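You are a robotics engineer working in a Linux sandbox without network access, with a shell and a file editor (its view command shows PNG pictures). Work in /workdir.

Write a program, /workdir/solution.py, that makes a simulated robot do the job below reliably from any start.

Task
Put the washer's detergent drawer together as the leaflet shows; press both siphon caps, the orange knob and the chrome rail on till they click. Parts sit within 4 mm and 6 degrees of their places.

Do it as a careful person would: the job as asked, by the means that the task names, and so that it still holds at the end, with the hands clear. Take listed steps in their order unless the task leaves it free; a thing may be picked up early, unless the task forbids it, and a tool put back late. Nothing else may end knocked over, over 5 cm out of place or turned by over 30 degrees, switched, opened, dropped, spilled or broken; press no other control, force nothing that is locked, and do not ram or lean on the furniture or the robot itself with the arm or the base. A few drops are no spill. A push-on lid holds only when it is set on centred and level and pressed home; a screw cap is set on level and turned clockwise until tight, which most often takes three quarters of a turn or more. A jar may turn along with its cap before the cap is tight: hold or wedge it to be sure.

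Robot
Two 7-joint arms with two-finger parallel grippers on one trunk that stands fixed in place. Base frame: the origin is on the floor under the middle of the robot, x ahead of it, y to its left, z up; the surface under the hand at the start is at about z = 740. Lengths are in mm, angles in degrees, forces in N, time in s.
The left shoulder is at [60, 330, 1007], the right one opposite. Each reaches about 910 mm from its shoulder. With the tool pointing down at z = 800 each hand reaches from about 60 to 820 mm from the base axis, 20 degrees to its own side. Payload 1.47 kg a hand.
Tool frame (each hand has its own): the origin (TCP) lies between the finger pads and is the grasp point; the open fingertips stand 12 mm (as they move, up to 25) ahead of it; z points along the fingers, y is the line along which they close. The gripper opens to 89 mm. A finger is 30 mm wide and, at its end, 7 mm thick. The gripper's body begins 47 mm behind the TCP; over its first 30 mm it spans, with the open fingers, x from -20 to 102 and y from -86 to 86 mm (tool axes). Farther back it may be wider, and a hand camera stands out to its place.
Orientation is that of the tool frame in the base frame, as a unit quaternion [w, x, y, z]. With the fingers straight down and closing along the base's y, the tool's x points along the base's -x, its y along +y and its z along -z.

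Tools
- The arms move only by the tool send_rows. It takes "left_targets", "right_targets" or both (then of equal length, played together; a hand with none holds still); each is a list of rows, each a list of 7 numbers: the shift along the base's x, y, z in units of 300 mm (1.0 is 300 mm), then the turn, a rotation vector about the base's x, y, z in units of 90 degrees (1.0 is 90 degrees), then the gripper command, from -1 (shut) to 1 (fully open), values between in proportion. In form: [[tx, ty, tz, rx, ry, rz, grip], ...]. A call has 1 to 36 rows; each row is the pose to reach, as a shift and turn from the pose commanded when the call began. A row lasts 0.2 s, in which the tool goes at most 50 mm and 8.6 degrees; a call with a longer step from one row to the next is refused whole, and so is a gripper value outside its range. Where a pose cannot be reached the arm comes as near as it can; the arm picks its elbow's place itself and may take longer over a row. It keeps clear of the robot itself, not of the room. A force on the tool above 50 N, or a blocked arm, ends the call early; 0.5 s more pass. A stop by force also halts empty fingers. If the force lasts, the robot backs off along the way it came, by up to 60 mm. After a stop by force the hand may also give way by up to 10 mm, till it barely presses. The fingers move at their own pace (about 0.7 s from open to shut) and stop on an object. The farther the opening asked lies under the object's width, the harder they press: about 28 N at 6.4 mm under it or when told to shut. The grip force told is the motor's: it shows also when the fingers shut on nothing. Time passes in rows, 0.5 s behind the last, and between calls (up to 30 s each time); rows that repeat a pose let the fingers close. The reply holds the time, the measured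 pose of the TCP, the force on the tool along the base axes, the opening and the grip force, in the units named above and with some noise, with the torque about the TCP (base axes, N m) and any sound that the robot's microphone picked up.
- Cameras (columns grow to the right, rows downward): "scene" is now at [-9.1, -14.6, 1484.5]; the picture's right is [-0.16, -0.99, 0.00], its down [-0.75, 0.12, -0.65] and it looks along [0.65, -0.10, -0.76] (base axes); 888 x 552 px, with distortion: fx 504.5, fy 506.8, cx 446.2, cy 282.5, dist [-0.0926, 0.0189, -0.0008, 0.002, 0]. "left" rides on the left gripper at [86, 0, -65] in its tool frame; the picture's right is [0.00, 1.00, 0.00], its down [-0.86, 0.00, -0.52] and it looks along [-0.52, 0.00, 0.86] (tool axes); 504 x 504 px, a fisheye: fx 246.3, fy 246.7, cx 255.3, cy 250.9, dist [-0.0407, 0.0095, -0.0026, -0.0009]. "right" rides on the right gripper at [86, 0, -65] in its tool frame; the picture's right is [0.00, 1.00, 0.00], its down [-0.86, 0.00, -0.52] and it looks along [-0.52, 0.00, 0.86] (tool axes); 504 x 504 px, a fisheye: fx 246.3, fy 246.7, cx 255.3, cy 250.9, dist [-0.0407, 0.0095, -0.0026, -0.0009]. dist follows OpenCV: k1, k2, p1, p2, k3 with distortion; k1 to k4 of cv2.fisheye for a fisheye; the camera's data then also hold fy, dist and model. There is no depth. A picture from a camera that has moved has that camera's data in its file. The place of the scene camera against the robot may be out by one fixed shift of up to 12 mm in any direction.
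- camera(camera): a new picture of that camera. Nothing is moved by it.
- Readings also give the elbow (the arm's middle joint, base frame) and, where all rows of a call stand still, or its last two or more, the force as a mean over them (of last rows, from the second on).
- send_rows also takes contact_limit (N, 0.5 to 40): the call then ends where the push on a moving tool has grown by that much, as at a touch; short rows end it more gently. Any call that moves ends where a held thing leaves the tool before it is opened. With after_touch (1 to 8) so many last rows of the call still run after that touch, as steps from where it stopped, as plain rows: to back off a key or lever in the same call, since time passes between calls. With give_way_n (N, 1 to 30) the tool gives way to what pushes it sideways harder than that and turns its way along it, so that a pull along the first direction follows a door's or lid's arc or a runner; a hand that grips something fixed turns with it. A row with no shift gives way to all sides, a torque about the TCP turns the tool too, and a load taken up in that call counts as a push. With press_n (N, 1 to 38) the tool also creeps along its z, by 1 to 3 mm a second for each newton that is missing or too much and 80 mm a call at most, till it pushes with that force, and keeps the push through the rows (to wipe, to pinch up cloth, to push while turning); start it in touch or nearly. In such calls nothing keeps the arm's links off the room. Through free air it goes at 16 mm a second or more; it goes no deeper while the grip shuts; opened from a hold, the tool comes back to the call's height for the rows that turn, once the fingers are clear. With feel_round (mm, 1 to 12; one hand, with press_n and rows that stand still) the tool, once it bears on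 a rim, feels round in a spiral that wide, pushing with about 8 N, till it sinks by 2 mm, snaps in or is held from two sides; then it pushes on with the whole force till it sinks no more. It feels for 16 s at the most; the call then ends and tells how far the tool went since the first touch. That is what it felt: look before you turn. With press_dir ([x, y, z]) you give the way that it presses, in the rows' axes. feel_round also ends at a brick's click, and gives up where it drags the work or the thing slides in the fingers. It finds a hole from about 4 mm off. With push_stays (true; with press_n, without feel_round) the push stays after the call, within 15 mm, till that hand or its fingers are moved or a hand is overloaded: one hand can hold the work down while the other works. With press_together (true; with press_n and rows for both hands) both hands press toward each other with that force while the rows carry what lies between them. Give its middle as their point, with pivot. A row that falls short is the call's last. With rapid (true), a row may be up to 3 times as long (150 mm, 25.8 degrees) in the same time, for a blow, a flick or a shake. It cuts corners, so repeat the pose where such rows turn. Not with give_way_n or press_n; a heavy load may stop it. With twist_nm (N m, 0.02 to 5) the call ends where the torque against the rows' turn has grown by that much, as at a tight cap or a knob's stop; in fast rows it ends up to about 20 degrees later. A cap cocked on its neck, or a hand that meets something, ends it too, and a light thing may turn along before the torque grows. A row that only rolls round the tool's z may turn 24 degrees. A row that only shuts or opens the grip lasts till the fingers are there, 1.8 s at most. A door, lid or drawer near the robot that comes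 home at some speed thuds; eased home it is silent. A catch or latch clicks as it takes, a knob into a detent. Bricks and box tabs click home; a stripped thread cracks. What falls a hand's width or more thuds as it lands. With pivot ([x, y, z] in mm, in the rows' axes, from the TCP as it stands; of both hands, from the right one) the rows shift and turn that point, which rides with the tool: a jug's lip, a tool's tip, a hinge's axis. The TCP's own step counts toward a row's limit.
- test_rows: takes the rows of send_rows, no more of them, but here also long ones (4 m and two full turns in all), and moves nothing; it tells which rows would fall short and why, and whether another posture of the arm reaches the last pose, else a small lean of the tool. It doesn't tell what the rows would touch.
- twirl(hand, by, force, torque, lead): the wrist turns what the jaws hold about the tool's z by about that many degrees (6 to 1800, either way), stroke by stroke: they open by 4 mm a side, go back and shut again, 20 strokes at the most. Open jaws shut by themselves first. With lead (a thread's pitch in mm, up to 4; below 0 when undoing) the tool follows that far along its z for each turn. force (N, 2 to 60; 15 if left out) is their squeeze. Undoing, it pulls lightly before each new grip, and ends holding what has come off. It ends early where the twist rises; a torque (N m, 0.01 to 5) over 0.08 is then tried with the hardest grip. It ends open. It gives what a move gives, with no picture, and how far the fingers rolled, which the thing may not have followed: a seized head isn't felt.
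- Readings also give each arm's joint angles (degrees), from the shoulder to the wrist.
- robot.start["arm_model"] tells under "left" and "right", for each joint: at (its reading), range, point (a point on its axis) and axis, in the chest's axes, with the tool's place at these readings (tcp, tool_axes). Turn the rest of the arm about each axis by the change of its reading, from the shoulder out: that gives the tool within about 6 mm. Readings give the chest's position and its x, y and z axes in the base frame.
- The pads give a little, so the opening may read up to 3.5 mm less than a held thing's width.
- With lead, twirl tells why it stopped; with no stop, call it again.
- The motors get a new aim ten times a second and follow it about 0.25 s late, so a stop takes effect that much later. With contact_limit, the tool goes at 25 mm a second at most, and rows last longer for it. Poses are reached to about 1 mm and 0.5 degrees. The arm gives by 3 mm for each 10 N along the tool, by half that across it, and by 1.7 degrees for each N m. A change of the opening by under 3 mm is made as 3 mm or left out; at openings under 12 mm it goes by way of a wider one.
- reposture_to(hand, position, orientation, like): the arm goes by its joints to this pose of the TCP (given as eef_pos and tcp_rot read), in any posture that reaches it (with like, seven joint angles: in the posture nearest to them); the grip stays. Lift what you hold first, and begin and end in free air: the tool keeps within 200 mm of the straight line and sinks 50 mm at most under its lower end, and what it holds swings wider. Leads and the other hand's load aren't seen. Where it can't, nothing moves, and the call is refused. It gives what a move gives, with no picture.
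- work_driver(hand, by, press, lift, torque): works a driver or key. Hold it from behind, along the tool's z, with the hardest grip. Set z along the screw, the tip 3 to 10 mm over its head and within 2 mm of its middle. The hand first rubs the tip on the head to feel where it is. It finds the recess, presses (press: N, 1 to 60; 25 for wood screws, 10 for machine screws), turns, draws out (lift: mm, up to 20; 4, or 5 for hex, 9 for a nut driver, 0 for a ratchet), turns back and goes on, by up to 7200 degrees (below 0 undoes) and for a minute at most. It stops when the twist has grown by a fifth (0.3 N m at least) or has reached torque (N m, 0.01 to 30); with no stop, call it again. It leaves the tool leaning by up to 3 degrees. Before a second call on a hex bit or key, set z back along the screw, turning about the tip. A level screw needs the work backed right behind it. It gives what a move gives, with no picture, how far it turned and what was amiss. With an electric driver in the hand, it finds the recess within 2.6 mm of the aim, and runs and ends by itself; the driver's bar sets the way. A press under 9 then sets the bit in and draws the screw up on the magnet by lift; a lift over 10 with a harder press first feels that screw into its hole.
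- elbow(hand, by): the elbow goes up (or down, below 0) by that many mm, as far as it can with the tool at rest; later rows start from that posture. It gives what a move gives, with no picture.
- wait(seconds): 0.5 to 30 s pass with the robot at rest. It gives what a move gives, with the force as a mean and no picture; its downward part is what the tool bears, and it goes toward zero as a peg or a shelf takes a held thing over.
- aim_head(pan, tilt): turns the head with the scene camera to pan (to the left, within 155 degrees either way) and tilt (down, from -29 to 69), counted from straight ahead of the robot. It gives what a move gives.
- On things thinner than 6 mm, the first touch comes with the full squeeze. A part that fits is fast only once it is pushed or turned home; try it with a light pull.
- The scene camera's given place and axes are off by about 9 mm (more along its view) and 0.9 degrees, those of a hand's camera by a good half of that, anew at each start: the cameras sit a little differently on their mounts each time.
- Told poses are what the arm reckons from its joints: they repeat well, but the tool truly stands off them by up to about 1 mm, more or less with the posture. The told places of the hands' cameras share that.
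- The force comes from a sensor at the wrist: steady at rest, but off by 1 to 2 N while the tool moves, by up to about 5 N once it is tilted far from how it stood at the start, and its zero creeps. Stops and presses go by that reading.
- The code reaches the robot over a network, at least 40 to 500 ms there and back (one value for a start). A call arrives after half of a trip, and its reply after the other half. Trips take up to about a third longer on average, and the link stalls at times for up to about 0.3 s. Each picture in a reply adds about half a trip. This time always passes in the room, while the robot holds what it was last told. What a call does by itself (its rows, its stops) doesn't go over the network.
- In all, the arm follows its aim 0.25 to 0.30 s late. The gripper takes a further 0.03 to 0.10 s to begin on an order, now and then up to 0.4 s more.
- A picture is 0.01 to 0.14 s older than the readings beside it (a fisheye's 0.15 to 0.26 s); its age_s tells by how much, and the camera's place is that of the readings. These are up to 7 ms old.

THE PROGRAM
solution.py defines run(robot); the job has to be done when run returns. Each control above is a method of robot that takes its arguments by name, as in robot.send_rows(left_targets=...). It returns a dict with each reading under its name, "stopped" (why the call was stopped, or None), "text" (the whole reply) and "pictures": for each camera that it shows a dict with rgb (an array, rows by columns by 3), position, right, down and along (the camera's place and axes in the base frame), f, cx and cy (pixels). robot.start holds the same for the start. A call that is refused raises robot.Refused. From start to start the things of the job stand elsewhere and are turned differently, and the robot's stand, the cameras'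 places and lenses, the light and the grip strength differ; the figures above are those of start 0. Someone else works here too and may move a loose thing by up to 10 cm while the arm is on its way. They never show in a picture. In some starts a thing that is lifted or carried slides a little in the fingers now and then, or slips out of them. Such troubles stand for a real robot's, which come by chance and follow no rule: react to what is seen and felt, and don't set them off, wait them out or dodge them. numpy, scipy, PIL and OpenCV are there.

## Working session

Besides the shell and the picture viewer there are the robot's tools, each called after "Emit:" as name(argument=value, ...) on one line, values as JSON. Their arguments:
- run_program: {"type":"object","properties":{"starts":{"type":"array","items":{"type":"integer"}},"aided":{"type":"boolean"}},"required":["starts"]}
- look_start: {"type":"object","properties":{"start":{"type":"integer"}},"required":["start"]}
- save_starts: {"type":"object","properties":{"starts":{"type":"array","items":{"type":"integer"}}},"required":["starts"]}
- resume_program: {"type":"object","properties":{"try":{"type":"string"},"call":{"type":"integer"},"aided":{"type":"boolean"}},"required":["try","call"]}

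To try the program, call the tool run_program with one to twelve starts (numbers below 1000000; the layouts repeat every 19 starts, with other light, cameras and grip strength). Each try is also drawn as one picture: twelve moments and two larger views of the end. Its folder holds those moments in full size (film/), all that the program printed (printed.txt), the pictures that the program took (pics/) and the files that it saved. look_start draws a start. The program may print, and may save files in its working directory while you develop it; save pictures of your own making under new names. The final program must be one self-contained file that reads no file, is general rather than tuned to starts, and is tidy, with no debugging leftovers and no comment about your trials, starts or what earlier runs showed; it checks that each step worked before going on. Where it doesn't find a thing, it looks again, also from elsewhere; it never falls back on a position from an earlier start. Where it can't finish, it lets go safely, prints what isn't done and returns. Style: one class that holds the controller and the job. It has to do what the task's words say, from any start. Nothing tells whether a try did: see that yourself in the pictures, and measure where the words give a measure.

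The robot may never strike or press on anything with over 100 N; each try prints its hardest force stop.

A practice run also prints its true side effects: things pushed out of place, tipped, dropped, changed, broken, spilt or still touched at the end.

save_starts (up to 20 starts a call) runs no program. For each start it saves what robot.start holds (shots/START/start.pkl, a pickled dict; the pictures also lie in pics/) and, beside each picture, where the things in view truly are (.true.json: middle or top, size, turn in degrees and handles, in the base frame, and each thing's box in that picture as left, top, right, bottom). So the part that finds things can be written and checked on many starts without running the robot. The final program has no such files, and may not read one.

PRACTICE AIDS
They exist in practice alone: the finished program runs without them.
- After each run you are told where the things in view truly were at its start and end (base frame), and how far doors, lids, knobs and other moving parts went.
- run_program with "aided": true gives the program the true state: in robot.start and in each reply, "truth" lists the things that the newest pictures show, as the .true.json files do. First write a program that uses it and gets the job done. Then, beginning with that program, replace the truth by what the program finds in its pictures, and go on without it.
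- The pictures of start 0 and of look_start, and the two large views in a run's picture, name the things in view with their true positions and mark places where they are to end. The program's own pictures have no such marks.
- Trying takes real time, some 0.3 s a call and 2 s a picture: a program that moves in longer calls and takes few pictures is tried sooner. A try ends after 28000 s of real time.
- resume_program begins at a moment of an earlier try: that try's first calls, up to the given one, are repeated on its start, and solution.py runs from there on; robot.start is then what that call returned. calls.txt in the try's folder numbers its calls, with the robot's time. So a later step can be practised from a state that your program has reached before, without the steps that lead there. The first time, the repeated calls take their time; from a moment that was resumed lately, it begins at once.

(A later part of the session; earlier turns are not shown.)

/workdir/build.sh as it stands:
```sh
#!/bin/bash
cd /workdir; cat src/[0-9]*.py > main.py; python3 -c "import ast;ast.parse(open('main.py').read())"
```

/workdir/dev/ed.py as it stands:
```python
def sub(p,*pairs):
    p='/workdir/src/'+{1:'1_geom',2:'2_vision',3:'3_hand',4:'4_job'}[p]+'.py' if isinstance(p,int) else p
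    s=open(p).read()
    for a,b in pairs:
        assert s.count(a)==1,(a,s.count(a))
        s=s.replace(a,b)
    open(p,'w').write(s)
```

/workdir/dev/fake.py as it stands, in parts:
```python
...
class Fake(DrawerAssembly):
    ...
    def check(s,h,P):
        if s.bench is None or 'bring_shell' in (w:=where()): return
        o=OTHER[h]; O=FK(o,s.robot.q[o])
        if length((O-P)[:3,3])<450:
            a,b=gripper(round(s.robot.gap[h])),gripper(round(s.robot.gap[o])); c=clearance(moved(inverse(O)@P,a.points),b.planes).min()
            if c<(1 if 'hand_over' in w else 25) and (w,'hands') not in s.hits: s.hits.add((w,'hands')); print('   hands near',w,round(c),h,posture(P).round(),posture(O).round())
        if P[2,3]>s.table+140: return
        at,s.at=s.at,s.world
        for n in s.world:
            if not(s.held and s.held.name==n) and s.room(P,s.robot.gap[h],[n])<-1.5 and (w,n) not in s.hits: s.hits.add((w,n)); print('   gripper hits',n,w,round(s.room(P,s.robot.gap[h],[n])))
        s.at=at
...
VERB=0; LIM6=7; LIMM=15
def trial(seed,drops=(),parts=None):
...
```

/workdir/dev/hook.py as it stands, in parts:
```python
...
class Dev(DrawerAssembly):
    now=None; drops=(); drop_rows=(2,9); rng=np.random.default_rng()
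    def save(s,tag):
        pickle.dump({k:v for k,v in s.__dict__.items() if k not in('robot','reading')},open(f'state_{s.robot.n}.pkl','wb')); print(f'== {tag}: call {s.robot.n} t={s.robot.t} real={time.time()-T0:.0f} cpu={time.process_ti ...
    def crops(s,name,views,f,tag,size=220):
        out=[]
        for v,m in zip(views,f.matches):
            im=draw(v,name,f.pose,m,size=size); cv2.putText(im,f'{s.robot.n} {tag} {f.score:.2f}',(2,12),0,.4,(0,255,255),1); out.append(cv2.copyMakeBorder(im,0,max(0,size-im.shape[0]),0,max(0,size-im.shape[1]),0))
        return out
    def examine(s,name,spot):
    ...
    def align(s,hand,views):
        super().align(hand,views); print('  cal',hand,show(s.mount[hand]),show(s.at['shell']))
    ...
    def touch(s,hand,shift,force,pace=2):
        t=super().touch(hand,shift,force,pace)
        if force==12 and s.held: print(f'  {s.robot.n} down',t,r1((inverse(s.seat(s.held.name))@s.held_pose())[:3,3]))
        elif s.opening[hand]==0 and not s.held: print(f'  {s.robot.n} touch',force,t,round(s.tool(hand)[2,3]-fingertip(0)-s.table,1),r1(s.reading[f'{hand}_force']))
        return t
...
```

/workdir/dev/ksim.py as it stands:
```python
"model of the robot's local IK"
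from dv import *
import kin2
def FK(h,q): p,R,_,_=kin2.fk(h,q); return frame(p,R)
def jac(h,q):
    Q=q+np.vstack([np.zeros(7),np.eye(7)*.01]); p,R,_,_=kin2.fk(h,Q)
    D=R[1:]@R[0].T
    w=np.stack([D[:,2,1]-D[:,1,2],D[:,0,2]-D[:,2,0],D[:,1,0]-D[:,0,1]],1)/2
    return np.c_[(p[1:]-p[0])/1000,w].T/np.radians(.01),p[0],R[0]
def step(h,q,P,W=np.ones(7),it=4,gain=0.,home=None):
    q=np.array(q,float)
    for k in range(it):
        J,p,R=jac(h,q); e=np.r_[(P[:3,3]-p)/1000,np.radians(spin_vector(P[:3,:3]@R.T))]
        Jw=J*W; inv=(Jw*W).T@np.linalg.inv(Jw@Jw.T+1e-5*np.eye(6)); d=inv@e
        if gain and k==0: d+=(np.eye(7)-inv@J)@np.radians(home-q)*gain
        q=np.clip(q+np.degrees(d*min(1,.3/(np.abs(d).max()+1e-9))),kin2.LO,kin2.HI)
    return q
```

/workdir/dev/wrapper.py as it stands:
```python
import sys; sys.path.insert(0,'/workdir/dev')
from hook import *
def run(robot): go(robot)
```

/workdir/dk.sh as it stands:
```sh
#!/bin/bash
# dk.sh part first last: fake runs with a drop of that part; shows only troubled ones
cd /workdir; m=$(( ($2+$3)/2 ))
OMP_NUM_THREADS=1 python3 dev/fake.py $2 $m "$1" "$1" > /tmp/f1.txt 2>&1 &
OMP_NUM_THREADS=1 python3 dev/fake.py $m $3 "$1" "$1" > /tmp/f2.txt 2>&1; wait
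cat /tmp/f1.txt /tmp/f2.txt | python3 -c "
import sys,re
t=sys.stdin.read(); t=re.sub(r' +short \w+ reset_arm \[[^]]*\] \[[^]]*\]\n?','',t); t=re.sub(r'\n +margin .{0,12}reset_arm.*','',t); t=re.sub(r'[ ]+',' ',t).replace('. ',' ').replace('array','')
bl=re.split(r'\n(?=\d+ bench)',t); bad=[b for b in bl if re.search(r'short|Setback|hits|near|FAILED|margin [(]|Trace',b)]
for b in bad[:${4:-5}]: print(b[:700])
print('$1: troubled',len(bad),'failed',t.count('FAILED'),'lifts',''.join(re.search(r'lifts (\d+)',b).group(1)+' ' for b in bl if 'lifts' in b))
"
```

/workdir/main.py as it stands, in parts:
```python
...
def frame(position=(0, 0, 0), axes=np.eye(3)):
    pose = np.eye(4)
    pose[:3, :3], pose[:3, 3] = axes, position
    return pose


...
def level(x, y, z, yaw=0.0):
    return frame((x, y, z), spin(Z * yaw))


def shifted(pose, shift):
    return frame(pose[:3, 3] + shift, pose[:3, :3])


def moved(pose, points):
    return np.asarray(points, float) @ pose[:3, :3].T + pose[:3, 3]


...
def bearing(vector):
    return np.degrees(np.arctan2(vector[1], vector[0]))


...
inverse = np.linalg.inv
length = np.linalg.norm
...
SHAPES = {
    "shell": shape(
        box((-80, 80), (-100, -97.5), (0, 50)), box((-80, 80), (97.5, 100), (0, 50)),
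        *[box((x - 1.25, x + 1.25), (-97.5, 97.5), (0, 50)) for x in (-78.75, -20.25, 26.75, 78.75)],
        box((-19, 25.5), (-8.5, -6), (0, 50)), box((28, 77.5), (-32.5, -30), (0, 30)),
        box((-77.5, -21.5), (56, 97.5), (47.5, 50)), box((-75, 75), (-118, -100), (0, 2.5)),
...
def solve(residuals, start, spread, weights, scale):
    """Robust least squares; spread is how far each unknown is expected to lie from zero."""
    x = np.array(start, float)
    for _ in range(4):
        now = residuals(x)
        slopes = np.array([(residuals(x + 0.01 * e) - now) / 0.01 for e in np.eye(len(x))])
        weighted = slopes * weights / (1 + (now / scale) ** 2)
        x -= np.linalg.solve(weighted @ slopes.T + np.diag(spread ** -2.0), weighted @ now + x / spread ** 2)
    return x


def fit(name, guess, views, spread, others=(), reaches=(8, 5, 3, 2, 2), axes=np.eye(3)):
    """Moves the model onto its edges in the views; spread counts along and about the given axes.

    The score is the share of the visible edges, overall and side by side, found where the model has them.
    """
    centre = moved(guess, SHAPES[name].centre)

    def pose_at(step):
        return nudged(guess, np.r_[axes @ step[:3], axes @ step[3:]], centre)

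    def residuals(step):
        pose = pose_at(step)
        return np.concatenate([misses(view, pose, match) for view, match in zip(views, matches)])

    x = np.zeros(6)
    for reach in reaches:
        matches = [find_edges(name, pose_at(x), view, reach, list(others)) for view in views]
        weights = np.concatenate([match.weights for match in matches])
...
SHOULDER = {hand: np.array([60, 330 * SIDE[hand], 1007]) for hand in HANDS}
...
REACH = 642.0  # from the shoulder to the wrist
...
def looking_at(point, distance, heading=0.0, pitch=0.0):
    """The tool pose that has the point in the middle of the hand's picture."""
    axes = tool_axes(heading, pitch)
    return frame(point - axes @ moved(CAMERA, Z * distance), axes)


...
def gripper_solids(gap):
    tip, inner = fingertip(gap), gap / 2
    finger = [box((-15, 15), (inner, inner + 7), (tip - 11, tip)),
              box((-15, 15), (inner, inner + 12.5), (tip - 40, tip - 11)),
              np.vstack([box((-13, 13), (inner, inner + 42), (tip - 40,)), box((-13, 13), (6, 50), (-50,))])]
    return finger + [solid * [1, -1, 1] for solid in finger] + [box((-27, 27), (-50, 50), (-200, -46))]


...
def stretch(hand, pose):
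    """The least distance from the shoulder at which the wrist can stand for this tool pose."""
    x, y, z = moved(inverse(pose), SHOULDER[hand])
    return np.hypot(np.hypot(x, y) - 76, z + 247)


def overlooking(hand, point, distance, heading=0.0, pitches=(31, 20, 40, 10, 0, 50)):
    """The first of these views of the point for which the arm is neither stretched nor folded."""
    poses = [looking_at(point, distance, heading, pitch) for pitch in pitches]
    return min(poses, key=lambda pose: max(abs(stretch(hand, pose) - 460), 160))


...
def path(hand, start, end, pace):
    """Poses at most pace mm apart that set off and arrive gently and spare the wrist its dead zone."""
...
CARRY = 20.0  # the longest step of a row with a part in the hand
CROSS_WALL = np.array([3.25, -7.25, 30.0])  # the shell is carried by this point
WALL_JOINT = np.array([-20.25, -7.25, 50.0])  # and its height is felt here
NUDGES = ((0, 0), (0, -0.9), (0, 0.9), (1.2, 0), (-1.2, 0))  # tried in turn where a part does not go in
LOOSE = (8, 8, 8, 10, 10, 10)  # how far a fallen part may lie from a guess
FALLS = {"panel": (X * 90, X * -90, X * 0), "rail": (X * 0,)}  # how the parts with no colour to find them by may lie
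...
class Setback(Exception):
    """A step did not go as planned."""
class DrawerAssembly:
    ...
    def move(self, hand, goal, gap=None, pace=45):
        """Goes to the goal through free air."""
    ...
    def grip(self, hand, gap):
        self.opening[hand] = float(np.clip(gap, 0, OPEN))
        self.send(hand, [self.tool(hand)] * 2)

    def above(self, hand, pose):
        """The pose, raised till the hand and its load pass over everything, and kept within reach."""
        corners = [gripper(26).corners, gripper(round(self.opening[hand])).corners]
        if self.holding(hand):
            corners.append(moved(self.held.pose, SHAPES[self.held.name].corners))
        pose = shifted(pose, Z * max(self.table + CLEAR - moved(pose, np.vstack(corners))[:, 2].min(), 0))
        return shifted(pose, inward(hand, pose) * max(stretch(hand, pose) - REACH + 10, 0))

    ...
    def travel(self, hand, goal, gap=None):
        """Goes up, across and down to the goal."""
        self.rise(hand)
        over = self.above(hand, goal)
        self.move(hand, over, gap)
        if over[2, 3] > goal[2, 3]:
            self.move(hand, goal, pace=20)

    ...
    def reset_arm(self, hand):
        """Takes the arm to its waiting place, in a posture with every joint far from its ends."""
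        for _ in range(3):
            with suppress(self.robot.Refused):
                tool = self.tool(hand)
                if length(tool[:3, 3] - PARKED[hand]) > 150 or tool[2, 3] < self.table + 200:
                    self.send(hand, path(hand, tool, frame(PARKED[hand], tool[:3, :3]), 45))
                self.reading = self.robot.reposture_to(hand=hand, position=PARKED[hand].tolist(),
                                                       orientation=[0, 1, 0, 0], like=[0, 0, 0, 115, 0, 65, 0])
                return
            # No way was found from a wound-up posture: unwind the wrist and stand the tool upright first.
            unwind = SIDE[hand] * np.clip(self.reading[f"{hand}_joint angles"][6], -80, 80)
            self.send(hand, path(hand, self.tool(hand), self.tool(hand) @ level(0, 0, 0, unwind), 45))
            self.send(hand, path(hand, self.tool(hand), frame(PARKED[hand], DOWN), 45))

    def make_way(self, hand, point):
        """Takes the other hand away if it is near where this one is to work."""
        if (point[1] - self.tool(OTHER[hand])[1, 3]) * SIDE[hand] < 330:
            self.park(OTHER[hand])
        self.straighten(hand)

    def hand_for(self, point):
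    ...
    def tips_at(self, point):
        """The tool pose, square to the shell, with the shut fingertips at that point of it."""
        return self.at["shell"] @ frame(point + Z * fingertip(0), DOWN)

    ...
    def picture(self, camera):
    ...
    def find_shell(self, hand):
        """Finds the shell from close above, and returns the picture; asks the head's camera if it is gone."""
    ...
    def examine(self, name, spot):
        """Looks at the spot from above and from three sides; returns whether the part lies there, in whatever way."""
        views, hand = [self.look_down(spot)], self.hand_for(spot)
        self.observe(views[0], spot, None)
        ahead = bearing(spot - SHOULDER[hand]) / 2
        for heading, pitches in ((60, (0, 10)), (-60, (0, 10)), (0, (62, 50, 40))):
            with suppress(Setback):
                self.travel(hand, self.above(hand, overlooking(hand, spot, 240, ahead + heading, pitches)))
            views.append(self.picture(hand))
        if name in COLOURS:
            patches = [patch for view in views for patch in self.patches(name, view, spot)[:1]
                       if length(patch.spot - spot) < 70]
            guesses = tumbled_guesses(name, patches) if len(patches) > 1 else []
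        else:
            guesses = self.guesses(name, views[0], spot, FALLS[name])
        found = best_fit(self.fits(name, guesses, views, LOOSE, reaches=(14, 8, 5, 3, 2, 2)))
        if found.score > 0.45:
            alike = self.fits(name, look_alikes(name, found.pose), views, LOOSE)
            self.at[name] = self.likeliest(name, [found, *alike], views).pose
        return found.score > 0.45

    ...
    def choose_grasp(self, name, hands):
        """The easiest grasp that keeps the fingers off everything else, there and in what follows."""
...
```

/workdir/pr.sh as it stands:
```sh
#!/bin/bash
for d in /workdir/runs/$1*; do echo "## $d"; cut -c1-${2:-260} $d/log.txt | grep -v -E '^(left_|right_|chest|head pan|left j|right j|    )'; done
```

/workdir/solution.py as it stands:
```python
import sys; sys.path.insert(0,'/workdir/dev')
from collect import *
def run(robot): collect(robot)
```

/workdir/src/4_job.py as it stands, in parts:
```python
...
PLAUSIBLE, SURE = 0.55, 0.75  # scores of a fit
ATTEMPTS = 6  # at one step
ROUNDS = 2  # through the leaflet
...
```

```bash
cd /workdir && cat /tmp/f1.txt /tmp/f2.txt | grep -B1 -A3 -E 'no room|short (left|right) (travel|rise|reset_arm<str)' | cut -c1-200 | grep -E 'bench|short' | head -20; python3 -c "
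import sys; sys.path.insert(0,'dev')
import kin2; print(kin2.LO,kin2.HI)"; cat dev/kin2.py | head -40 | cut -c1-200
```

```text
1 bench 322 t=325 lifts 0 minJ6 12 margin 20 cpu 37
2 bench 337 t=617 lifts 11 minJ6 8 margin 16 cpu 5
3 bench 347 t=624 lifts 11 minJ6 9 margin 18 cpu 5
23 bench 371 t=681 lifts 12 minJ6 8 margin 21 cpu 7
24 bench 430 t=625 lifts 11 minJ6 13 margin 32 cpu 5    short left reset_arm<straighten<make_way<hand_for<look_down<find_resting<search<fetch [-65.  13. 106. 133. -16.  51.  51.] [389.  63. 890.  -0. 
25 bench 349 t=629 lifts 11 minJ6 9 margin 17 cpu 5
26 bench 323 t=657 lifts 11 minJ6 8 margin 16 cpu 5
    short right rise<travel<bring_shell<prepare [-37. -11.  86. 142.  17.  39.  35.] [326. -32. 837.   0.  -0.  -0.]
27 bench 324 t=630 lifts 11 minJ6 9 margin 14 cpu 5   margin ('right', 'travel<watch<put_in', array([ 22., -53.,  -6., 167.,  27.,  59.,  95.]), array([ 274., -171.,  941.,  -90.,   29.,    0.]))
28 bench 372 t=631 lifts 11 minJ6 10 margin 22 cpu 5
29 bench 352 t=646 lifts 11 minJ6 8 margin 20 cpu 5
    short left travel<park<hand_over<fetch [-86.   8. 105. 125.  23.  50.  56.] [495. 114. 954.  51. -26.   0.]
30 bench 386 t=619 lifts 11 minJ6 10 margin 25 cpu 5
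31 bench 420 t=623 lifts 11 minJ6 12 margin 18 cpu 5
    short right reset_arm<prepare [  14.  -23.  -17.  133.   -7.   69. -175.] [ 422. -364. 1001. -180.    0.   -0.]
    short left travel<park<hand_over<fetch [-92.   9. 103. 128.  27.  51. -63.] [501. 165. 943. -58. -30.  -0.]
36 bench 402 t=620 lifts 11 minJ6 10 margin 26 cpu 5    short right reset_arm<prepare [  12.  -23.  -15.  133.   -6.   69. -175.] [ 422. -364. 1000.  180.   -0.   -0.]
37 bench 331 t=626 lifts 11 minJ6 8 margin 15 cpu 5
[-175. -116. -175.   -3. -175.  -95. -175.] [175. 118. 175. 181. 175. 178. 175.]
import numpy as np
LO=np.array([-175,-116,-175,-3,-175,-95,-175.]); HI=np.array([175,118,175,181,175,178,175.])
UP=np.array([52.5,0,293.]); FORE=np.array([-77.5,0,342.5]); HAND=np.array([-76,0,247.]); FLIP=np.diag([-1.,-1,1])
def rz(a):
    a=np.asarray(a,float);c,s=np.cos(a),np.sin(a);o=np.zeros_like(a)
    return np.stack([c,-s,o,s,c,o,o,o,o+1],-1).reshape(a.shape+(3,3))
def ry(a):
    a=np.asarray(a,float);c,s=np.cos(a),np.sin(a);o=np.zeros_like(a)
    return np.stack([c,o,s,o,o+1,o,-s,o,c],-1).reshape(a.shape+(3,3))
def shoulder(h): return np.array([60,330. if h=='left' else -330.,1007])
def sign(h): return np.array([-1,1,-1,1,-1,1,-1.]) if h=='left' else np.ones(7)
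def fk(h,q):
    q=np.radians(np.asarray(q,float)*sign(h)); R=rz(q[...,0])@ry(q[...,1])@rz(q[...,2]); e=shoulder(h)+R@UP
    R=R@ry(q[...,3]); w=e+R@FORE; R=R@rz(q[...,4])@ry(q[...,5]); p=w+R@HAND
    return p,R@rz(q[...,6])@FLIP,e,w
def ik(h,p,R,step=2):
    q7=np.radians(np.arange(-174,175,step)); R6=R@FLIP@rz(-q7); d=p-R6@HAND-shoulder(h)
    a,b=np.linalg.norm(UP),np.linalg.norm(FORE)
    with np.errstate(invalid='ignore'):
        q4=np.arccos(((d*d).sum(1)-a*a-b*b)/(2*a*b))+np.arctan2(UP[0],UP[2])-np.arctan2(FORE[0],FORE[2])
        d4=ry(-q4)@UP+FORE; d6=np.einsum('nji,nj->ni',R6,d); out=[]
        for s in (1,-1):
            q6=-np.arctan2(d6[:,0],d6[:,2])+s*np.arccos(d4[:,2]/np.hypot(d6[:,0],d6[:,2]))
            v=np.einsum('nij,nj->ni',ry(q6),d6); q5=np.arctan2(d4[:,1],d4[:,0])-np.arctan2(v[:,1],v[:,0])
            M=R6@ry(-q6)@rz(-q5)@ry(-q4)
            for t in (1,-1):
                out.append(np.stack([np.arctan2(t*M[:,1,2],t*M[:,0,2]),t*np.arccos(M[:,2,2]),np.arctan2(t*M[:,2,1],-t*M[:,2,0]),q4,q5,q6,q7],1))
    q=(np.degrees(np.vstack(out))*sign(h)+180)%360-180
    q=q[~np.isnan(q).any(1)]
    return q[((q>LO)&(q<HI)).all(1)]
def margin(q): return np.minimum(q-LO,HI-q).min(-1)
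def best(h,p,R,near=None):
    q=ik(h,p,R)
    if not len(q): return None
    _,_,e,w=fk(h,q); side=1 if h=='left' else -1
    c=-np.minimum(margin(q),45)+np.maximum(0,1150-e[:,2])*.2+np.maximum(0,250-side*e[:,1])*.2+np.maximum(0,40-q[:,3])
    c+=0.05*np.abs(q[:,[0,2,4]]).sum(1)
    if near is not None: c+=.05*np.abs(q-near).sum(1)
    return q[np.argmin(c)]
```

```bash
cd /workdir && cat > dev/topv.py <<'EOF'
"top view of a world dict"
from dv import *
def topview(W,path,tool=None,gap=30,c=(560,0),sc=1.1,size=900):
    im=np.full((size,size,3),255,np.uint8)
    px=lambda p:np.c_[size/2-(p[:,1]-c[1])*sc,size/2-(p[:,0]-c[0])*sc].astype(np.int32)
    for n,P in W.items():
        for s in SHAPES[n].solids: cv2.polylines(im,[cv2.convexHull(px(moved(P,s)))],True,(0,0,0),1)
        cv2.putText(im,n,tuple(int(v) for v in px(moved(P,[SHAPES[n].centre]))[0]),0,.4,(0,0,255),1)
    if tool is not None:
        for s in gripper_solids(gap): cv2.polylines(im,[cv2.convexHull(px(moved(tool,s)))],True,(255,0,0),1)
    cv2.imwrite(path,im)
EOF
cat > /tmp/t.py <<'EOF'
import sys; sys.path.insert(0,'/workdir/dev')
import fake; from fake import *; from topv import topview
class Stop(BaseException): pass
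def cg(s,name,hands):
    try: return DrawerAssembly.choose_grasp(s,name,hands)
    except Setback:
        topview(s.world,'/tmp/m.png',c=s.world[name][:2,3],sc=2,size=600); raise Stop
Fake.choose_grasp=cg
try: trial(1)
except Stop: pass
EOF
python3 /tmp/t.py
```

```text
(no output)
```

View /tmp/m.png

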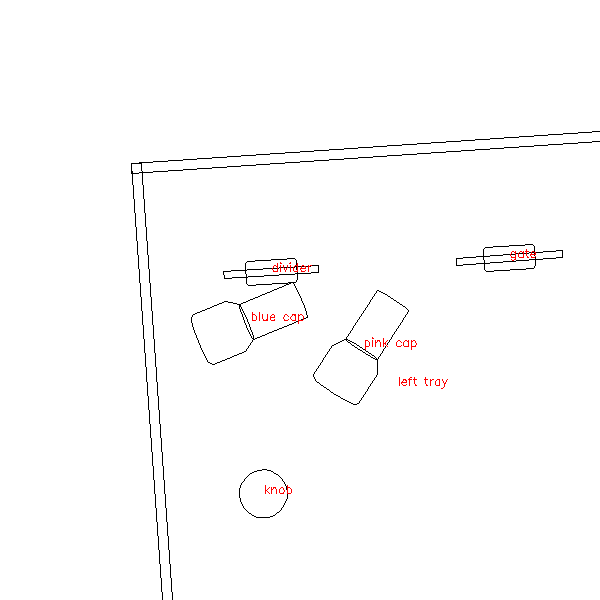

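```bash
cd /workdir && sed -i 's/^ATTEMPTS = 6 /ATTEMPTS = 6 /' src/4_job.py && python3 - <<'EOF'
import sys; sys.path.insert(0,'dev')
from ed import sub
sub('/workdir/dev/fake.py',("VERB=0;","main.ATTEMPTS=4; VERB=0;"))
EOF
for p in gate insert knob; do timeout 180 ./dk.sh $p 40 64 4 | cut -c1-170; done
```

```text
41 bench 308 t=140 lifts 3 minJ6 -9 margin 3 cpu 1
 dropped gate [85 0 0.] [428 143 745.] 155 65
 J6 ('left', 'travel<examine<search<fetch', ([369., 157., 877., -13., -9., -39.]))
 margin ('left', 'travel<examine<search<fetch', ([ 6., -30., 40., 178., 15., -9., 19.]), ([369., 157., 877., -13., -9., -39.]))
43 bench 416 t=138 lifts 3 minJ6 -53 margin 9 cpu 1
 dropped gate [-85 -0 -0.] [700 137 749.] 45 135
 short left reset_arm<straighten<make_way<take<fetch [ 107 -3 -103 172 -4 -47 -2.] [487 293 947 -8 -9 -61.]
 J6 ('left', 'reset_arm<straighten<make_way<take<fetch', ([529., 239., 914., -8., -9., -61.]))
49 bench 380 t=137 lifts 1 minJ6 -7 margin 15 cpu 1
 dropped gate [85 0 0.] [670 160 749.] -101 169
 short left travel<examine<search<fetch [ 22 15 -11 120 -129 0 126.] [599 166 870 -14 -6 -44.]
 short left travel<take<fetch [ 38 16 -32 122 -90 -6 88.] [616 165 877 -14 -6 -38.]
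 Setback: the left hand does not reach that far.
 short left travel<take<fetch [ 38 15 -31 122 -92 -6 90.] [611 166 876 -14 -6 -38.]
 short left travel<take<fetch [ 38 16 -31 122 -90 -6 88.] [615 165 877 -14 -6 -38.]
 FAILED
 J6 ('left', 'travel<examine<search<fetch', ([607., 163., 873., -19., -5., -40.]))
50 bench 426 t=127 lifts 1 minJ6 -5 margin 15 cpu 19
 dropped gate [85 0 0.] [553 58 745.] -39 -129
 Setback: there is no room to take the gate.
 FAILED
 J6 ('left', 'reset_arm<stand_back', ([475., 154., 909., -14., -10., -39.]))
gate: troubled 9 failed 2 lifts 3 3 3 3 3 3 3 3 3 1 1 3 3 3 3 3 3 3 3 3 3 3 3 3 
40 bench 316 t=137 lifts 3 minJ6 11 margin 0 cpu 1
 dropped insert [ 0 90 0.] [ 395 -173 763.] -73 -73
 short right travel<examine<search<fetch [ 20 -48 16 181 -1 12 30.] [ 346 -188 896 6 8 -35.]
 margin ('right', 'travel<examine<search<fetch', ([ 20., -48., 16., 181., -1., 12., 30.]), ([ 350., -184., 904., 6., 8., -35.]))
42 bench 368 t=107 lifts 2 minJ6 -6 margin 12 cpu 1
 dropped insert [0 0 0.] [ 479 -144 769.] -11 0
 J6 ('right', 'travel<examine<search<fetch', ([ 420., -156., 901., 12., 8., -39.]))
 margin ('right', 'travel<examine<search<fetch', ([ -5., -25., 30., 169., -26., -6., 42.]), ([ 420., -156., 901., 12., 8., -39.]))
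43 bench 416 t=138 lifts 3 minJ6 -4 margin 36 cpu 1
 dropped insert [90 0 0.] [ 649 -249 774.] 175 85
 hands near travel<press 24 left [468 -97 861 -87 -0 -0.] [ 468 -243 941 -90 29 0.]
 J6 ('right', 'travel<examine<search<fetch', ([ 588., -253., 906., 4., 3., -40.]))
44 bench 351 t=157 lifts 3 minJ6 3 margin 19 cpu 1
 dropped insert [90 0 0.] [485 -70 770.] 84 -6
 hands near travel<press 24 left [404 -88 861 -87 -0 -0.] [ 404 -233 941 -90 29 0.]
 J6 ('right', 'travel<examine<search<fetch', ([426., -86., 902., 16., 11., -39.]))
insert: troubled 11 failed 0 lifts 3 4 2 3 3 3 3 3 3 3 3 3 3 3 3 3 2 2 3 3 3 2 3 3 
```

```bash
cd /workdir && python3 - <<'EOF'
import sys; sys.path.insert(0,'dev')
from ed import sub
sub(4,("""        ahead = bearing(spot - SHOULDER[hand]) / 2
        for heading, pitches in ((60, (0, 10)), (-60, (0, 10)), (0, (62, 50, 40))):
            with suppress(Setback):
                self.travel(hand, self.above(hand, overlooking(hand, spot, 240, ahead + heading, pitches)))
""","""        for heading in bearing(spot - SHOULDER[hand]) + np.array([110, 0, -110]):
            with suppress(Setback):
                self.travel(hand, self.above(hand, looking_at(spot, 240, heading)))
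"""))
sub('/workdir/dev/fake.py',("25) and (w,'hands')","15) and (w,'hands')"))
EOF
./build.sh; for p in gate insert knob; do timeout 190 ./dk.sh $p 40 64 4 | cut -c1-170; done
```

```text
41 bench 308 t=134 lifts 3 minJ6 11 margin 15 cpu 1
 dropped gate [85 0 0.] [428 143 745.] 155 65
 margin ('left', 'travel<watch<put_in', ([ -1., -58., 22., 166., 50., 71., 84.]), ([259., 139., 941., 90., -29., 0.]))
50 bench 426 t=133 lifts 1 minJ6 15 margin 31 cpu 19
 dropped gate [85 0 0.] [553 58 745.] -39 -129
 Setback: there is no room to take the gate.
 FAILED
54 bench 342 t=138 lifts 3 minJ6 9 margin 22 cpu 1
 dropped gate [85 0 0.] [613 86 745.] 9 -81
 short left reset_arm<straighten<make_way<take<fetch [ -64 -17 72 124 19 60 -137.] [ 494 236 949 -134 -0 -0.]
gate: troubled 3 failed 1 lifts 3 3 3 3 3 3 4 3 3 3 1 3 3 3 3 3 3 3 3 3 3 3 3 3 
56 bench 330 t=117 lifts 2 minJ6 8 margin 22 cpu 1
 dropped insert [0 0 0.] [ 552 -232 773.] 23 0
 hands near travel<press 14 right [383 -89 861 60 0 -0.] [383 46 941 90 -29 0.]
57 bench 365 t=113 lifts 2 minJ6 10 margin 24 cpu 1
 dropped insert [0 0 0.] [ 475 -183 769.] -148 0
 hands near travel<press 14 right [417 -69 861 60 0 -0.] [417 66 941 90 -29 0.]
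insert: troubled 2 failed 0 lifts 3 4 2 3 3 3 3 3 3 3 3 3 3 3 3 3 2 2 3 3 3 2 3 3 
53 bench 408 t=133 lifts 1 minJ6 16 margin 23 cpu 158
 dropped knob [180 0 0.] [460 112 748.] -40 -130
 Setback: there is no room to take the knob.
 FAILED
knob: troubled 1 failed 1 lifts 3 2 3 3 3 3 3 2 3 2 2 3 3 1 2 3 3 3 3 3 3 3 3 2 
```

```bash
cd /workdir && cp dev/wrapper.py solution.py
```

```text
(no output)
```

Emit:
run_program(starts=[118,119,120,121])

```text
start 118: the program ran to its end; ended at 173 s after 75 calls; force stops 0; side effects: dose softener is still touched; picture: runs/020_start118/film.png
truly, at the start (base frame, mm): detergent drawer shell middle [650.0, -44.0, 769.0], turned 96.0 degrees; liquid gate middle [710.0, 147.0, 775.0], turned -89.0 degrees; drawer divider middle [708.0, 267.0, 775.0], turned -89.0 degrees; prewash insert middle [603.0, -241.0, 773.0], turned -91.0 degrees; softener cover middle [599.0, -376.0, 756.0], turned -1.0 degrees; drawer front panel middle [735.0, -314.0, 782.0], turned -91.0 degrees; blue siphon cap middle [564.0, 220.0, 757.0], turned 29.0 degrees; pink siphon cap middle [571.0, 115.0, 756.0], turned 69.0 degrees; release knob middle [598.0, 276.0, 752.0], turned -89.0 degrees; chrome grip rail middle [671.0, -313.0, 751.0], turned -91.0 degrees; drawer front tray middle [656.0, -312.0, 749.0], turned -91.0 degrees; drawer insert tray middle [649.0, 206.0, 749.0], turned -89.0 degrees
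truly, at the end (base frame, mm): detergent drawer shell middle [386.0, -8.0, 769.0], turned 0.0 degrees; liquid gate middle [710.0, 147.0, 775.0], turned -89.0 degrees; prewash insert middle [603.0, -241.0, 773.0], turned -91.0 degrees; softener cover middle [599.0, -376.0, 756.0], turned -1.0 degrees; drawer front panel middle [735.0, -314.0, 782.0], turned -91.0 degrees; blue siphon cap middle [555.0, -59.0, 862.0], turned 79.0 degrees; pink siphon cap middle [571.0, 115.0, 756.0], turned 69.0 degrees; release knob middle [598.0, 276.0, 752.0], turned -89.0 degrees; chrome grip rail middle [671.0, -313.0, 751.0], turned -91.0 degrees; drawer insert tray middle [649.0, 206.0, 749.0], turned -89.0 degrees; drawer front tray middle [656.0, -312.0, 749.0], turned -91.0 degrees; detergent drawer leaflet middle [949.0, -156.0, 873.0], turned -97.0 degrees; small red t-shirt middle [909.0, 199.0, 764.0], its own corners (two of the hem, then the upper outer ends) [[916.0, 170.0, 741.0], [928.0, 192.0, 741.0], [886.0, 249.0, 741.0], [989.0, 183.0, 747.0]], the middle of its top edge [848.0, 199.0, 750.0], 23% lying open
Setback: the views of the shell do not agree.
AttributeError: 'Dev' object has no attribute 'sh'

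start 119: the program ran to its end; ended at 131 s after 64 calls; force stops 0; side effects: none; picture: runs/020_start119/film.png
truly, at the start (base frame, mm): detergent drawer shell middle [686.0, -68.0, 769.0], turned -91.0 degrees; liquid gate middle [779.0, 124.0, 775.0], turned -80.0 degrees; drawer divider middle [758.0, 242.0, 775.0], turned -80.0 degrees; prewash insert middle [663.0, -269.0, 773.0], turned -95.0 degrees; softener cover middle [651.0, -403.0, 756.0], turned -5.0 degrees; drawer front panel middle [790.0, -350.0, 782.0], turned -95.0 degrees; blue siphon cap middle [644.0, 111.0, 756.0], turned -22.0 degrees; pink siphon cap middle [629.0, 178.0, 757.0], turned -122.0 degrees; release knob middle [648.0, 233.0, 752.0], turned -80.0 degrees; chrome grip rail middle [726.0, -344.0, 751.0], turned -95.0 degrees; drawer insert tray middle [710.0, 172.0, 749.0], turned -80.0 degrees; hand towel middle [666.0, -759.0, 1173.0], its own corners [[545.0, -762.0, 1045.0], [784.0, -769.0, 1047.0], [782.0, -746.0, 1055.0], [548.0, -751.0, 1056.0]], 6% lying open
truly, at the end (base frame, mm): detergent drawer shell middle [758.0, -80.0, 769.0], turned -90.0 degrees; liquid gate middle [779.0, 124.0, 775.0], turned -80.0 degrees; drawer divider middle [758.0, 242.0, 775.0], turned -80.0 degrees; prewash insert middle [663.0, -269.0, 773.0], turned -95.0 degrees; softener cover middle [651.0, -403.0, 756.0], turned -5.0 degrees; drawer front panel middle [790.0, -350.0, 782.0], turned -95.0 degrees; blue siphon cap middle [644.0, 111.0, 756.0], turned -22.0 degrees; pink siphon cap middle [629.0, 178.0, 757.0], turned -122.0 degrees; release knob middle [648.0, 233.0, 752.0], turned -80.0 degrees; chrome grip rail middle [726.0, -344.0,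 751.0], turned -95.0 degrees; drawer front tray middle [711.0, -343.0, 749.0], turned -95.0 degrees; drawer insert tray middle [710.0, 172.0, 749.0], turned -80.0 degrees
Setback: the views of the shell do not agree.
Setback: the right hand does not reach that far.
Setback: the right hand does not reach that far.
Setback: the right hand does not reach that far.
Setback: the right hand does not reach that far.
Setback: the right hand does not reach that far.
Not done: blue cap, pink cap, gate, divider, insert, cover, knob, panel, rail.

start 120: the program ran to its end; ended at 125 s after 60 calls; force stops 0; side effects: dose softener is still touched; picture: runs/020_start120/film.png
truly, at the start (base frame, mm): detergent drawer shell middle [576.0, -14.0, 769.0], turned 82.0 degrees; liquid gate middle [661.0, 172.0, 775.0], turned -90.0 degrees; drawer divider middle [661.0, 292.0, 775.0], turned -90.0 degrees; prewash insert middle [553.0, -207.0, 773.0], turned -84.0 degrees; softener cover middle [568.0, -342.0, 756.0], turned 6.0 degrees; drawer front panel middle [694.0, -262.0, 782.0], turned -84.0 degrees; blue siphon cap middle [521.0, 204.0, 757.0], turned 124.0 degrees; pink siphon cap middle [574.0, 250.0, 757.0], turned 14.0 degrees; release knob middle [551.0, 302.0, 752.0], turned -90.0 degrees; chrome grip rail middle [630.0, -269.0, 751.0], turned -84.0 degrees; drawer front tray middle [615.0, -271.0, 749.0], turned -84.0 degrees; drawer insert tray middle [601.0, 232.0, 749.0], turned -90.0 degrees
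truly, at the end (base frame, mm): detergent drawer shell middle [339.0, -9.0, 769.0], turned 0.0 degrees; liquid gate middle [661.0, 172.0, 775.0], turned -90.0 degrees; prewash insert middle [553.0, -207.0, 773.0], turned -84.0 degrees; softener cover middle [568.0, -342.0, 756.0], turned 6.0 degrees; drawer front panel middle [694.0, -262.0, 782.0], turned -84.0 degrees; blue siphon cap middle [540.0, -25.0, 862.0], turned 92.0 degrees; pink siphon cap middle [574.0, 247.0, 757.0], turned -76.0 degrees; release knob middle [551.0, 302.0, 752.0], turned -90.0 degrees; chrome grip rail middle [630.0, -269.0, 751.0], turned -84.0 degrees; drawer insert tray middle [601.0, 232.0, 749.0], turned -90.0 degrees; drawer front tray middle [615.0, -271.0, 749.0], turned -84.0 degrees; hand towel middle [566.0, -709.0, 1173.0], its own corners [[445.0, -712.0, 1045.0], [684.0, -719.0, 1047.0], [682.0, -696.0, 1055.0], [448.0, -701.0, 1056.0]], 6% lying open; small red t-shirt middle [859.0, 249.0, 764.0], its own corners (two of the hem, then the upper outer ends) [[866.0, 220.0, 741.0], [878.0, 242.0, 741.0], [836.0, 299.0, 741.0], [939.0, 233.0, 747.0]], the middle of its top edge [798.0, 249.0, 750.0], 23% lying open; detergent drawer leaflet middle [894.0, -245.0, 873.0], turned -89.0 degrees
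AttributeError: 'Dev' object has no attribute 'sh'

start 121: the program ran to its end; ended at 124 s after 61 calls; force stops 0; side effects: dose softener is still touched; picture: runs/020_start121/film.png
truly, at the start (base frame, mm): detergent drawer shell middle [510.0, -32.0, 769.0], turned 94.0 degrees; liquid gate middle [671.0, 159.0, 775.0], turned -92.0 degrees; drawer divider middle [675.0, 279.0, 775.0], turned -92.0 degrees; prewash insert middle [567.0, -206.0, 773.0], turned -100.0 degrees; softener cover middle [543.0, -338.0, 756.0], turned -10.0 degrees; drawer front panel middle [686.0, -298.0, 782.0], turned -100.0 degrees; blue siphon cap middle [602.0, 151.0, 757.0], turned 154.0 degrees; pink siphon cap middle [531.0, 173.0, 757.0], turned 132.0 degrees; release knob middle [566.0, 293.0, 752.0], turned -92.0 degrees; chrome grip rail middle [623.0, -287.0, 751.0], turned -100.0 degrees; hand towel middle [566.0, -709.0, 1173.0], its own corners [[445.0, -712.0, 1045.0], [684.0, -719.0, 1047.0], [682.0, -696.0, 1055.0], [448.0, -701.0, 1056.0]], 6% lying open; drawer insert tray middle [613.0, 222.0, 749.0], turned -92.0 degrees
truly, at the end (base frame, mm): detergent drawer shell middle [331.0, -8.0, 769.0], turned 0.0 degrees; liquid gate middle [671.0, 159.0, 775.0], turned -92.0 degrees; prewash insert middle [567.0, -206.0, 773.0], turned -100.0 degrees; softener cover middle [543.0, -338.0, 756.0], turned -10.0 degrees; drawer front panel middle [686.0, -298.0, 782.0], turned -100.0 degrees; blue siphon cap middle [541.0, -44.0, 865.0], turned 90.0 degrees; pink siphon cap middle [533.0, 175.0, 757.0], turned 43.0 degrees; release knob middle [566.0, 293.0, 752.0], turned -92.0 degrees; chrome grip rail middle [623.0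, -287.0, 751.0], turned -100.0 degrees; drawer insert tray middle [613.0, 222.0, 749.0], turned -92.0 degrees; drawer front tray middle [609.0, -284.0, 749.0], turned -100.0 degrees; detergent drawer leaflet middle [897.0, -114.0, 873.0], turned -86.0 degrees; hand towel middle [566.0, -709.0, 1173.0], its own corners [[445.0, -712.0, 1045.0], [684.0, -719.0, 1047.0], [682.0, -696.0, 1055.0], [448.0, -701.0, 1056.0]], 6% lying open; small red t-shirt middle [859.0, 249.0, 764.0], its own corners (two of the hem, then the upper outer ends) [[866.0, 220.0, 741.0], [878.0, 242.0, 741.0], [836.0, 299.0, 741.0], [939.0, 233.0, 747.0]], the middle of its top edge [798.0, 249.0, 750.0], 23% lying open
AttributeError: 'Dev' object has no attribute 'sh'
```

```bash
cd /workdir && ./pr.sh 020_start118 170 | head -24; ./pr.sh 020_start119 170 | head -30
```

```text
## /workdir/runs/020_start118
  6 large shell 0.97 [644.5 -50.9 740. ] 95
  6 large left tray 0.66 [657.3 203.7 740. ] 90
  6 large right tray 0.68 [ 674.2 -322.4  740. ] 88
  8 large shell 0.97 [638.  -44.1 740. ] 96
Setback: the views of the shell do not agree.
  17 large shell 0.95 [565.3 -45.7 740. ] 96
  19 large shell 0.95 [566.3 -46.  740. ] 96
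  cal right [-0.47 -3.08  3.88  0.06  0.42 -0.22] [569.6  -47.63 740.     0.     0.    96.01]
  29 touch 4 True 30.1 [ 0.4  0.2 -2.8]
  33 large shell 0.99 [385.8  -0.1 740. ] 0
  36 touch 3 True 50.1 [ 0.  -0.1  0.1]
  cal right [-0.3  -3.65  3.44 -0.14  0.41 -0.3 ] [385.32  -0.2  740.1    0.     0.     0.3 ]
  cal left [-0.13  6.47  0.28 -0.36 -0.2  -0.19] [385.8    0.32 740.1    0.     0.     0.41]
== blue cap: call 54 t=127.1 real=203 cpu=11
  56 locate blue cap 0.97 [562.6 220.6 757. ] x-50 z-60 tilt87
  56 grasp blue cap left hand over 150 [555.6 232.7 778.4 -59.9  -0.    0. ] 19 37 cpu 0.2
  59 locate blue cap 0.97 [563.9 220.3 757.7] x-36 z-61 tilt89
  63 locate blue cap 0.94 [563.8 220.  757.7] x-22 z-61 tilt89
  66 close blue cap left [558.3 230.1 776.5 -61.3  10.5   5.8] 19 18.1
  67 hand_over put in 26 44
Traceback (most recent call last):
  File "/workdir/dev/hook.py", line 109, in go
  File "/workdir/main.py", line 1539, in run
## /workdir/runs/020_start119
  5 large shell 0.95 [710.5 -70.2 740. ] -90
  5 large left tray 0.85 [721.2 171.7 740. ] 101
  5 large right tray 0.7 [ 758.4 -351.5  740. ] 86
  7 large shell 0.92 [702.7 -67.2 740. ] -91
Setback: the views of the shell do not agree.
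  16 large shell 0.96 [772.9 -77.9 740. ] -90
  18 large shell 0.93 [773.8 -78.7 740. ] -90
  [20 t=45.0] right hand out of reach, approached as far as the arm can: row 3 (row 3: the arm is stretched; short by 14.0 mm and 0.0 degrees)[18.9, 70.5, 2.0, 25.2, -2.0
Setback: the right hand does not reach that far.
  26 large shell 0.92 [774.1 -78.9 740. ] -90
  28 large shell 0.91 [774.1 -78.7 740. ] -90
  [30 t=64.5] right hand out of reach, approached as far as the arm can: row 3 (row 3: the arm is stretched; short by 15.0 mm and 0.0 degrees)[19.9, 70.1, -2.1, 26.0, 1.8
Setback: the right hand does not reach that far.
  36 large shell 0.95 [773.9 -78.8 740. ] -90
  38 large shell 0.91 [773.8 -78.5 740. ] -90
  [40 t=84.1] right hand out of reach, approached as far as the arm can: row 3 (row 3: the arm is stretched; short by 16.0 mm and 0.0 degrees)[20.0, 69.0, -2.7, 27.8, 2.6
Setback: the right hand does not reach that far.
  46 large shell 0.93 [774.4 -78.2 740. ] -90
  48 large shell 0.93 [774.  -78.6 740. ] -90
  [50 t=103.6] right hand out of reach, approached as far as the arm can: row 3 (row 3: the arm is stretched; short by 15.0 mm and 0.0 degrees)[19.9, 70.3, -2.2, 25.3, 1.
Setback: the right hand does not reach that far.
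  56 large shell 0.95 [774.3 -78.9 740. ] -90
  58 large shell 0.93 [774.1 -78.5 740. ] -90
  [60 t=123.2] right hand out of reach, approached as far as the arm can: row 3 (row 3: the arm is stretched; short by 16.0 mm and 0.0 degrees)[19.9, 71.8, -2.8, 22.6, 2.
Setback: the right hand does not reach that far.
Not done: blue cap, pink cap, gate, divider, insert, cover, knob, panel, rail.
end t=130.6 real=199 cpu=19
```

```bash
cd /workdir && python3 - <<'EOF'
import sys; sys.path.insert(0,'dev')
from ed import sub
sub('/workdir/dev/hook.py',("    now=None; drops=()","    sh=(); wanted=None; now=None; drops=()"))
sub(4,("""CROSS_WALL = np.array([3.25, -7.25, 30.0])  # the shell is carried by this point
WALL_JOINT = np.array([-20.25, -7.25, 50.0])  # and its height is felt here
""","""CROSS_WALL = np.array([3.25, -7.25, 30.0])  # the shell is carried by this point
END_WALLS = np.array([[3.25, -98.75, 30.0], [3.25, 98.75, 30.0]])  # from too far off, it is drawn by one of these
WALL_JOINT = np.array([-20.25, -7.25, 50.0])  # its height is felt here
"""),
("""        for _ in range(3):
            view = self.find_shell(hand)
            shell = self.at["shell"]
            if length((shell[:3, 3] - self.bench)[:2]) < 30 and abs(bearing(shell[:3, 0])) < 10:
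                return
            self.travel(hand, self.tips_at(CROSS_WALL + Z * 45), gap=24)
            self.align(hand, [view, self.picture(hand)])
            self.move(hand, self.tips_at(CROSS_WALL + Z * 36), pace=20)
            if self.touch(hand, Z * -36, 6, pace=4):
                raise Setback("the fingers landed on the shell")
            self.grip(hand, 0)
            goal = shifted(level(*self.bench) @ inverse(self.at["shell"]) @ self.tool(hand), Z * 35)
            held = inverse(self.tool(hand)) @ self.at["shell"]
            try:
                self.move(hand, shifted(self.tool(hand), Z * 35), pace=12)
                self.move(hand, frame(goal[:3, 3], self.tool(hand)[:3, :3]), pace=25)
                self.move(hand, goal)
            finally:
""","""        for _ in range(4):
            view = self.find_shell(hand)
            shell = self.at["shell"]
            if length((shell[:3, 3] - self.bench)[:2]) < 30 and abs(bearing(shell[:3, 0])) < 10:
                return
            far = stretch(hand, self.tips_at(CROSS_WALL)) > REACH - 10
            wall = min(END_WALLS, key=lambda wall: moved(shell, wall)[0]) if far else CROSS_WALL
            self.travel(hand, self.tips_at(wall + Z * 45), gap=24)
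            self.align(hand, [view, self.picture(hand)])
            self.move(hand, self.tips_at(wall + Z * 36), pace=20)
            if self.touch(hand, Z * -36, 6, pace=4):
                raise Setback("the fingers landed on the shell")
            self.grip(hand, 0)
            tool = self.tool(hand)
            held = inverse(tool) @ self.at["shell"]
            goal = shifted(level(*self.bench) @ inverse(held), Z * 35)
            try:
                if far:
                    self.move(hand, shifted(tool, Z * 3 - X * 110), pace=12)
                else:
                    self.move(hand, shifted(tool, Z * 35), pace=12)
                    self.move(hand, frame(goal[:3, 3], tool[:3, :3]), pace=CARRY)
                    self.move(hand, goal)
            finally:
"""))
EOF
./build.sh
```

```text
(no output)
```

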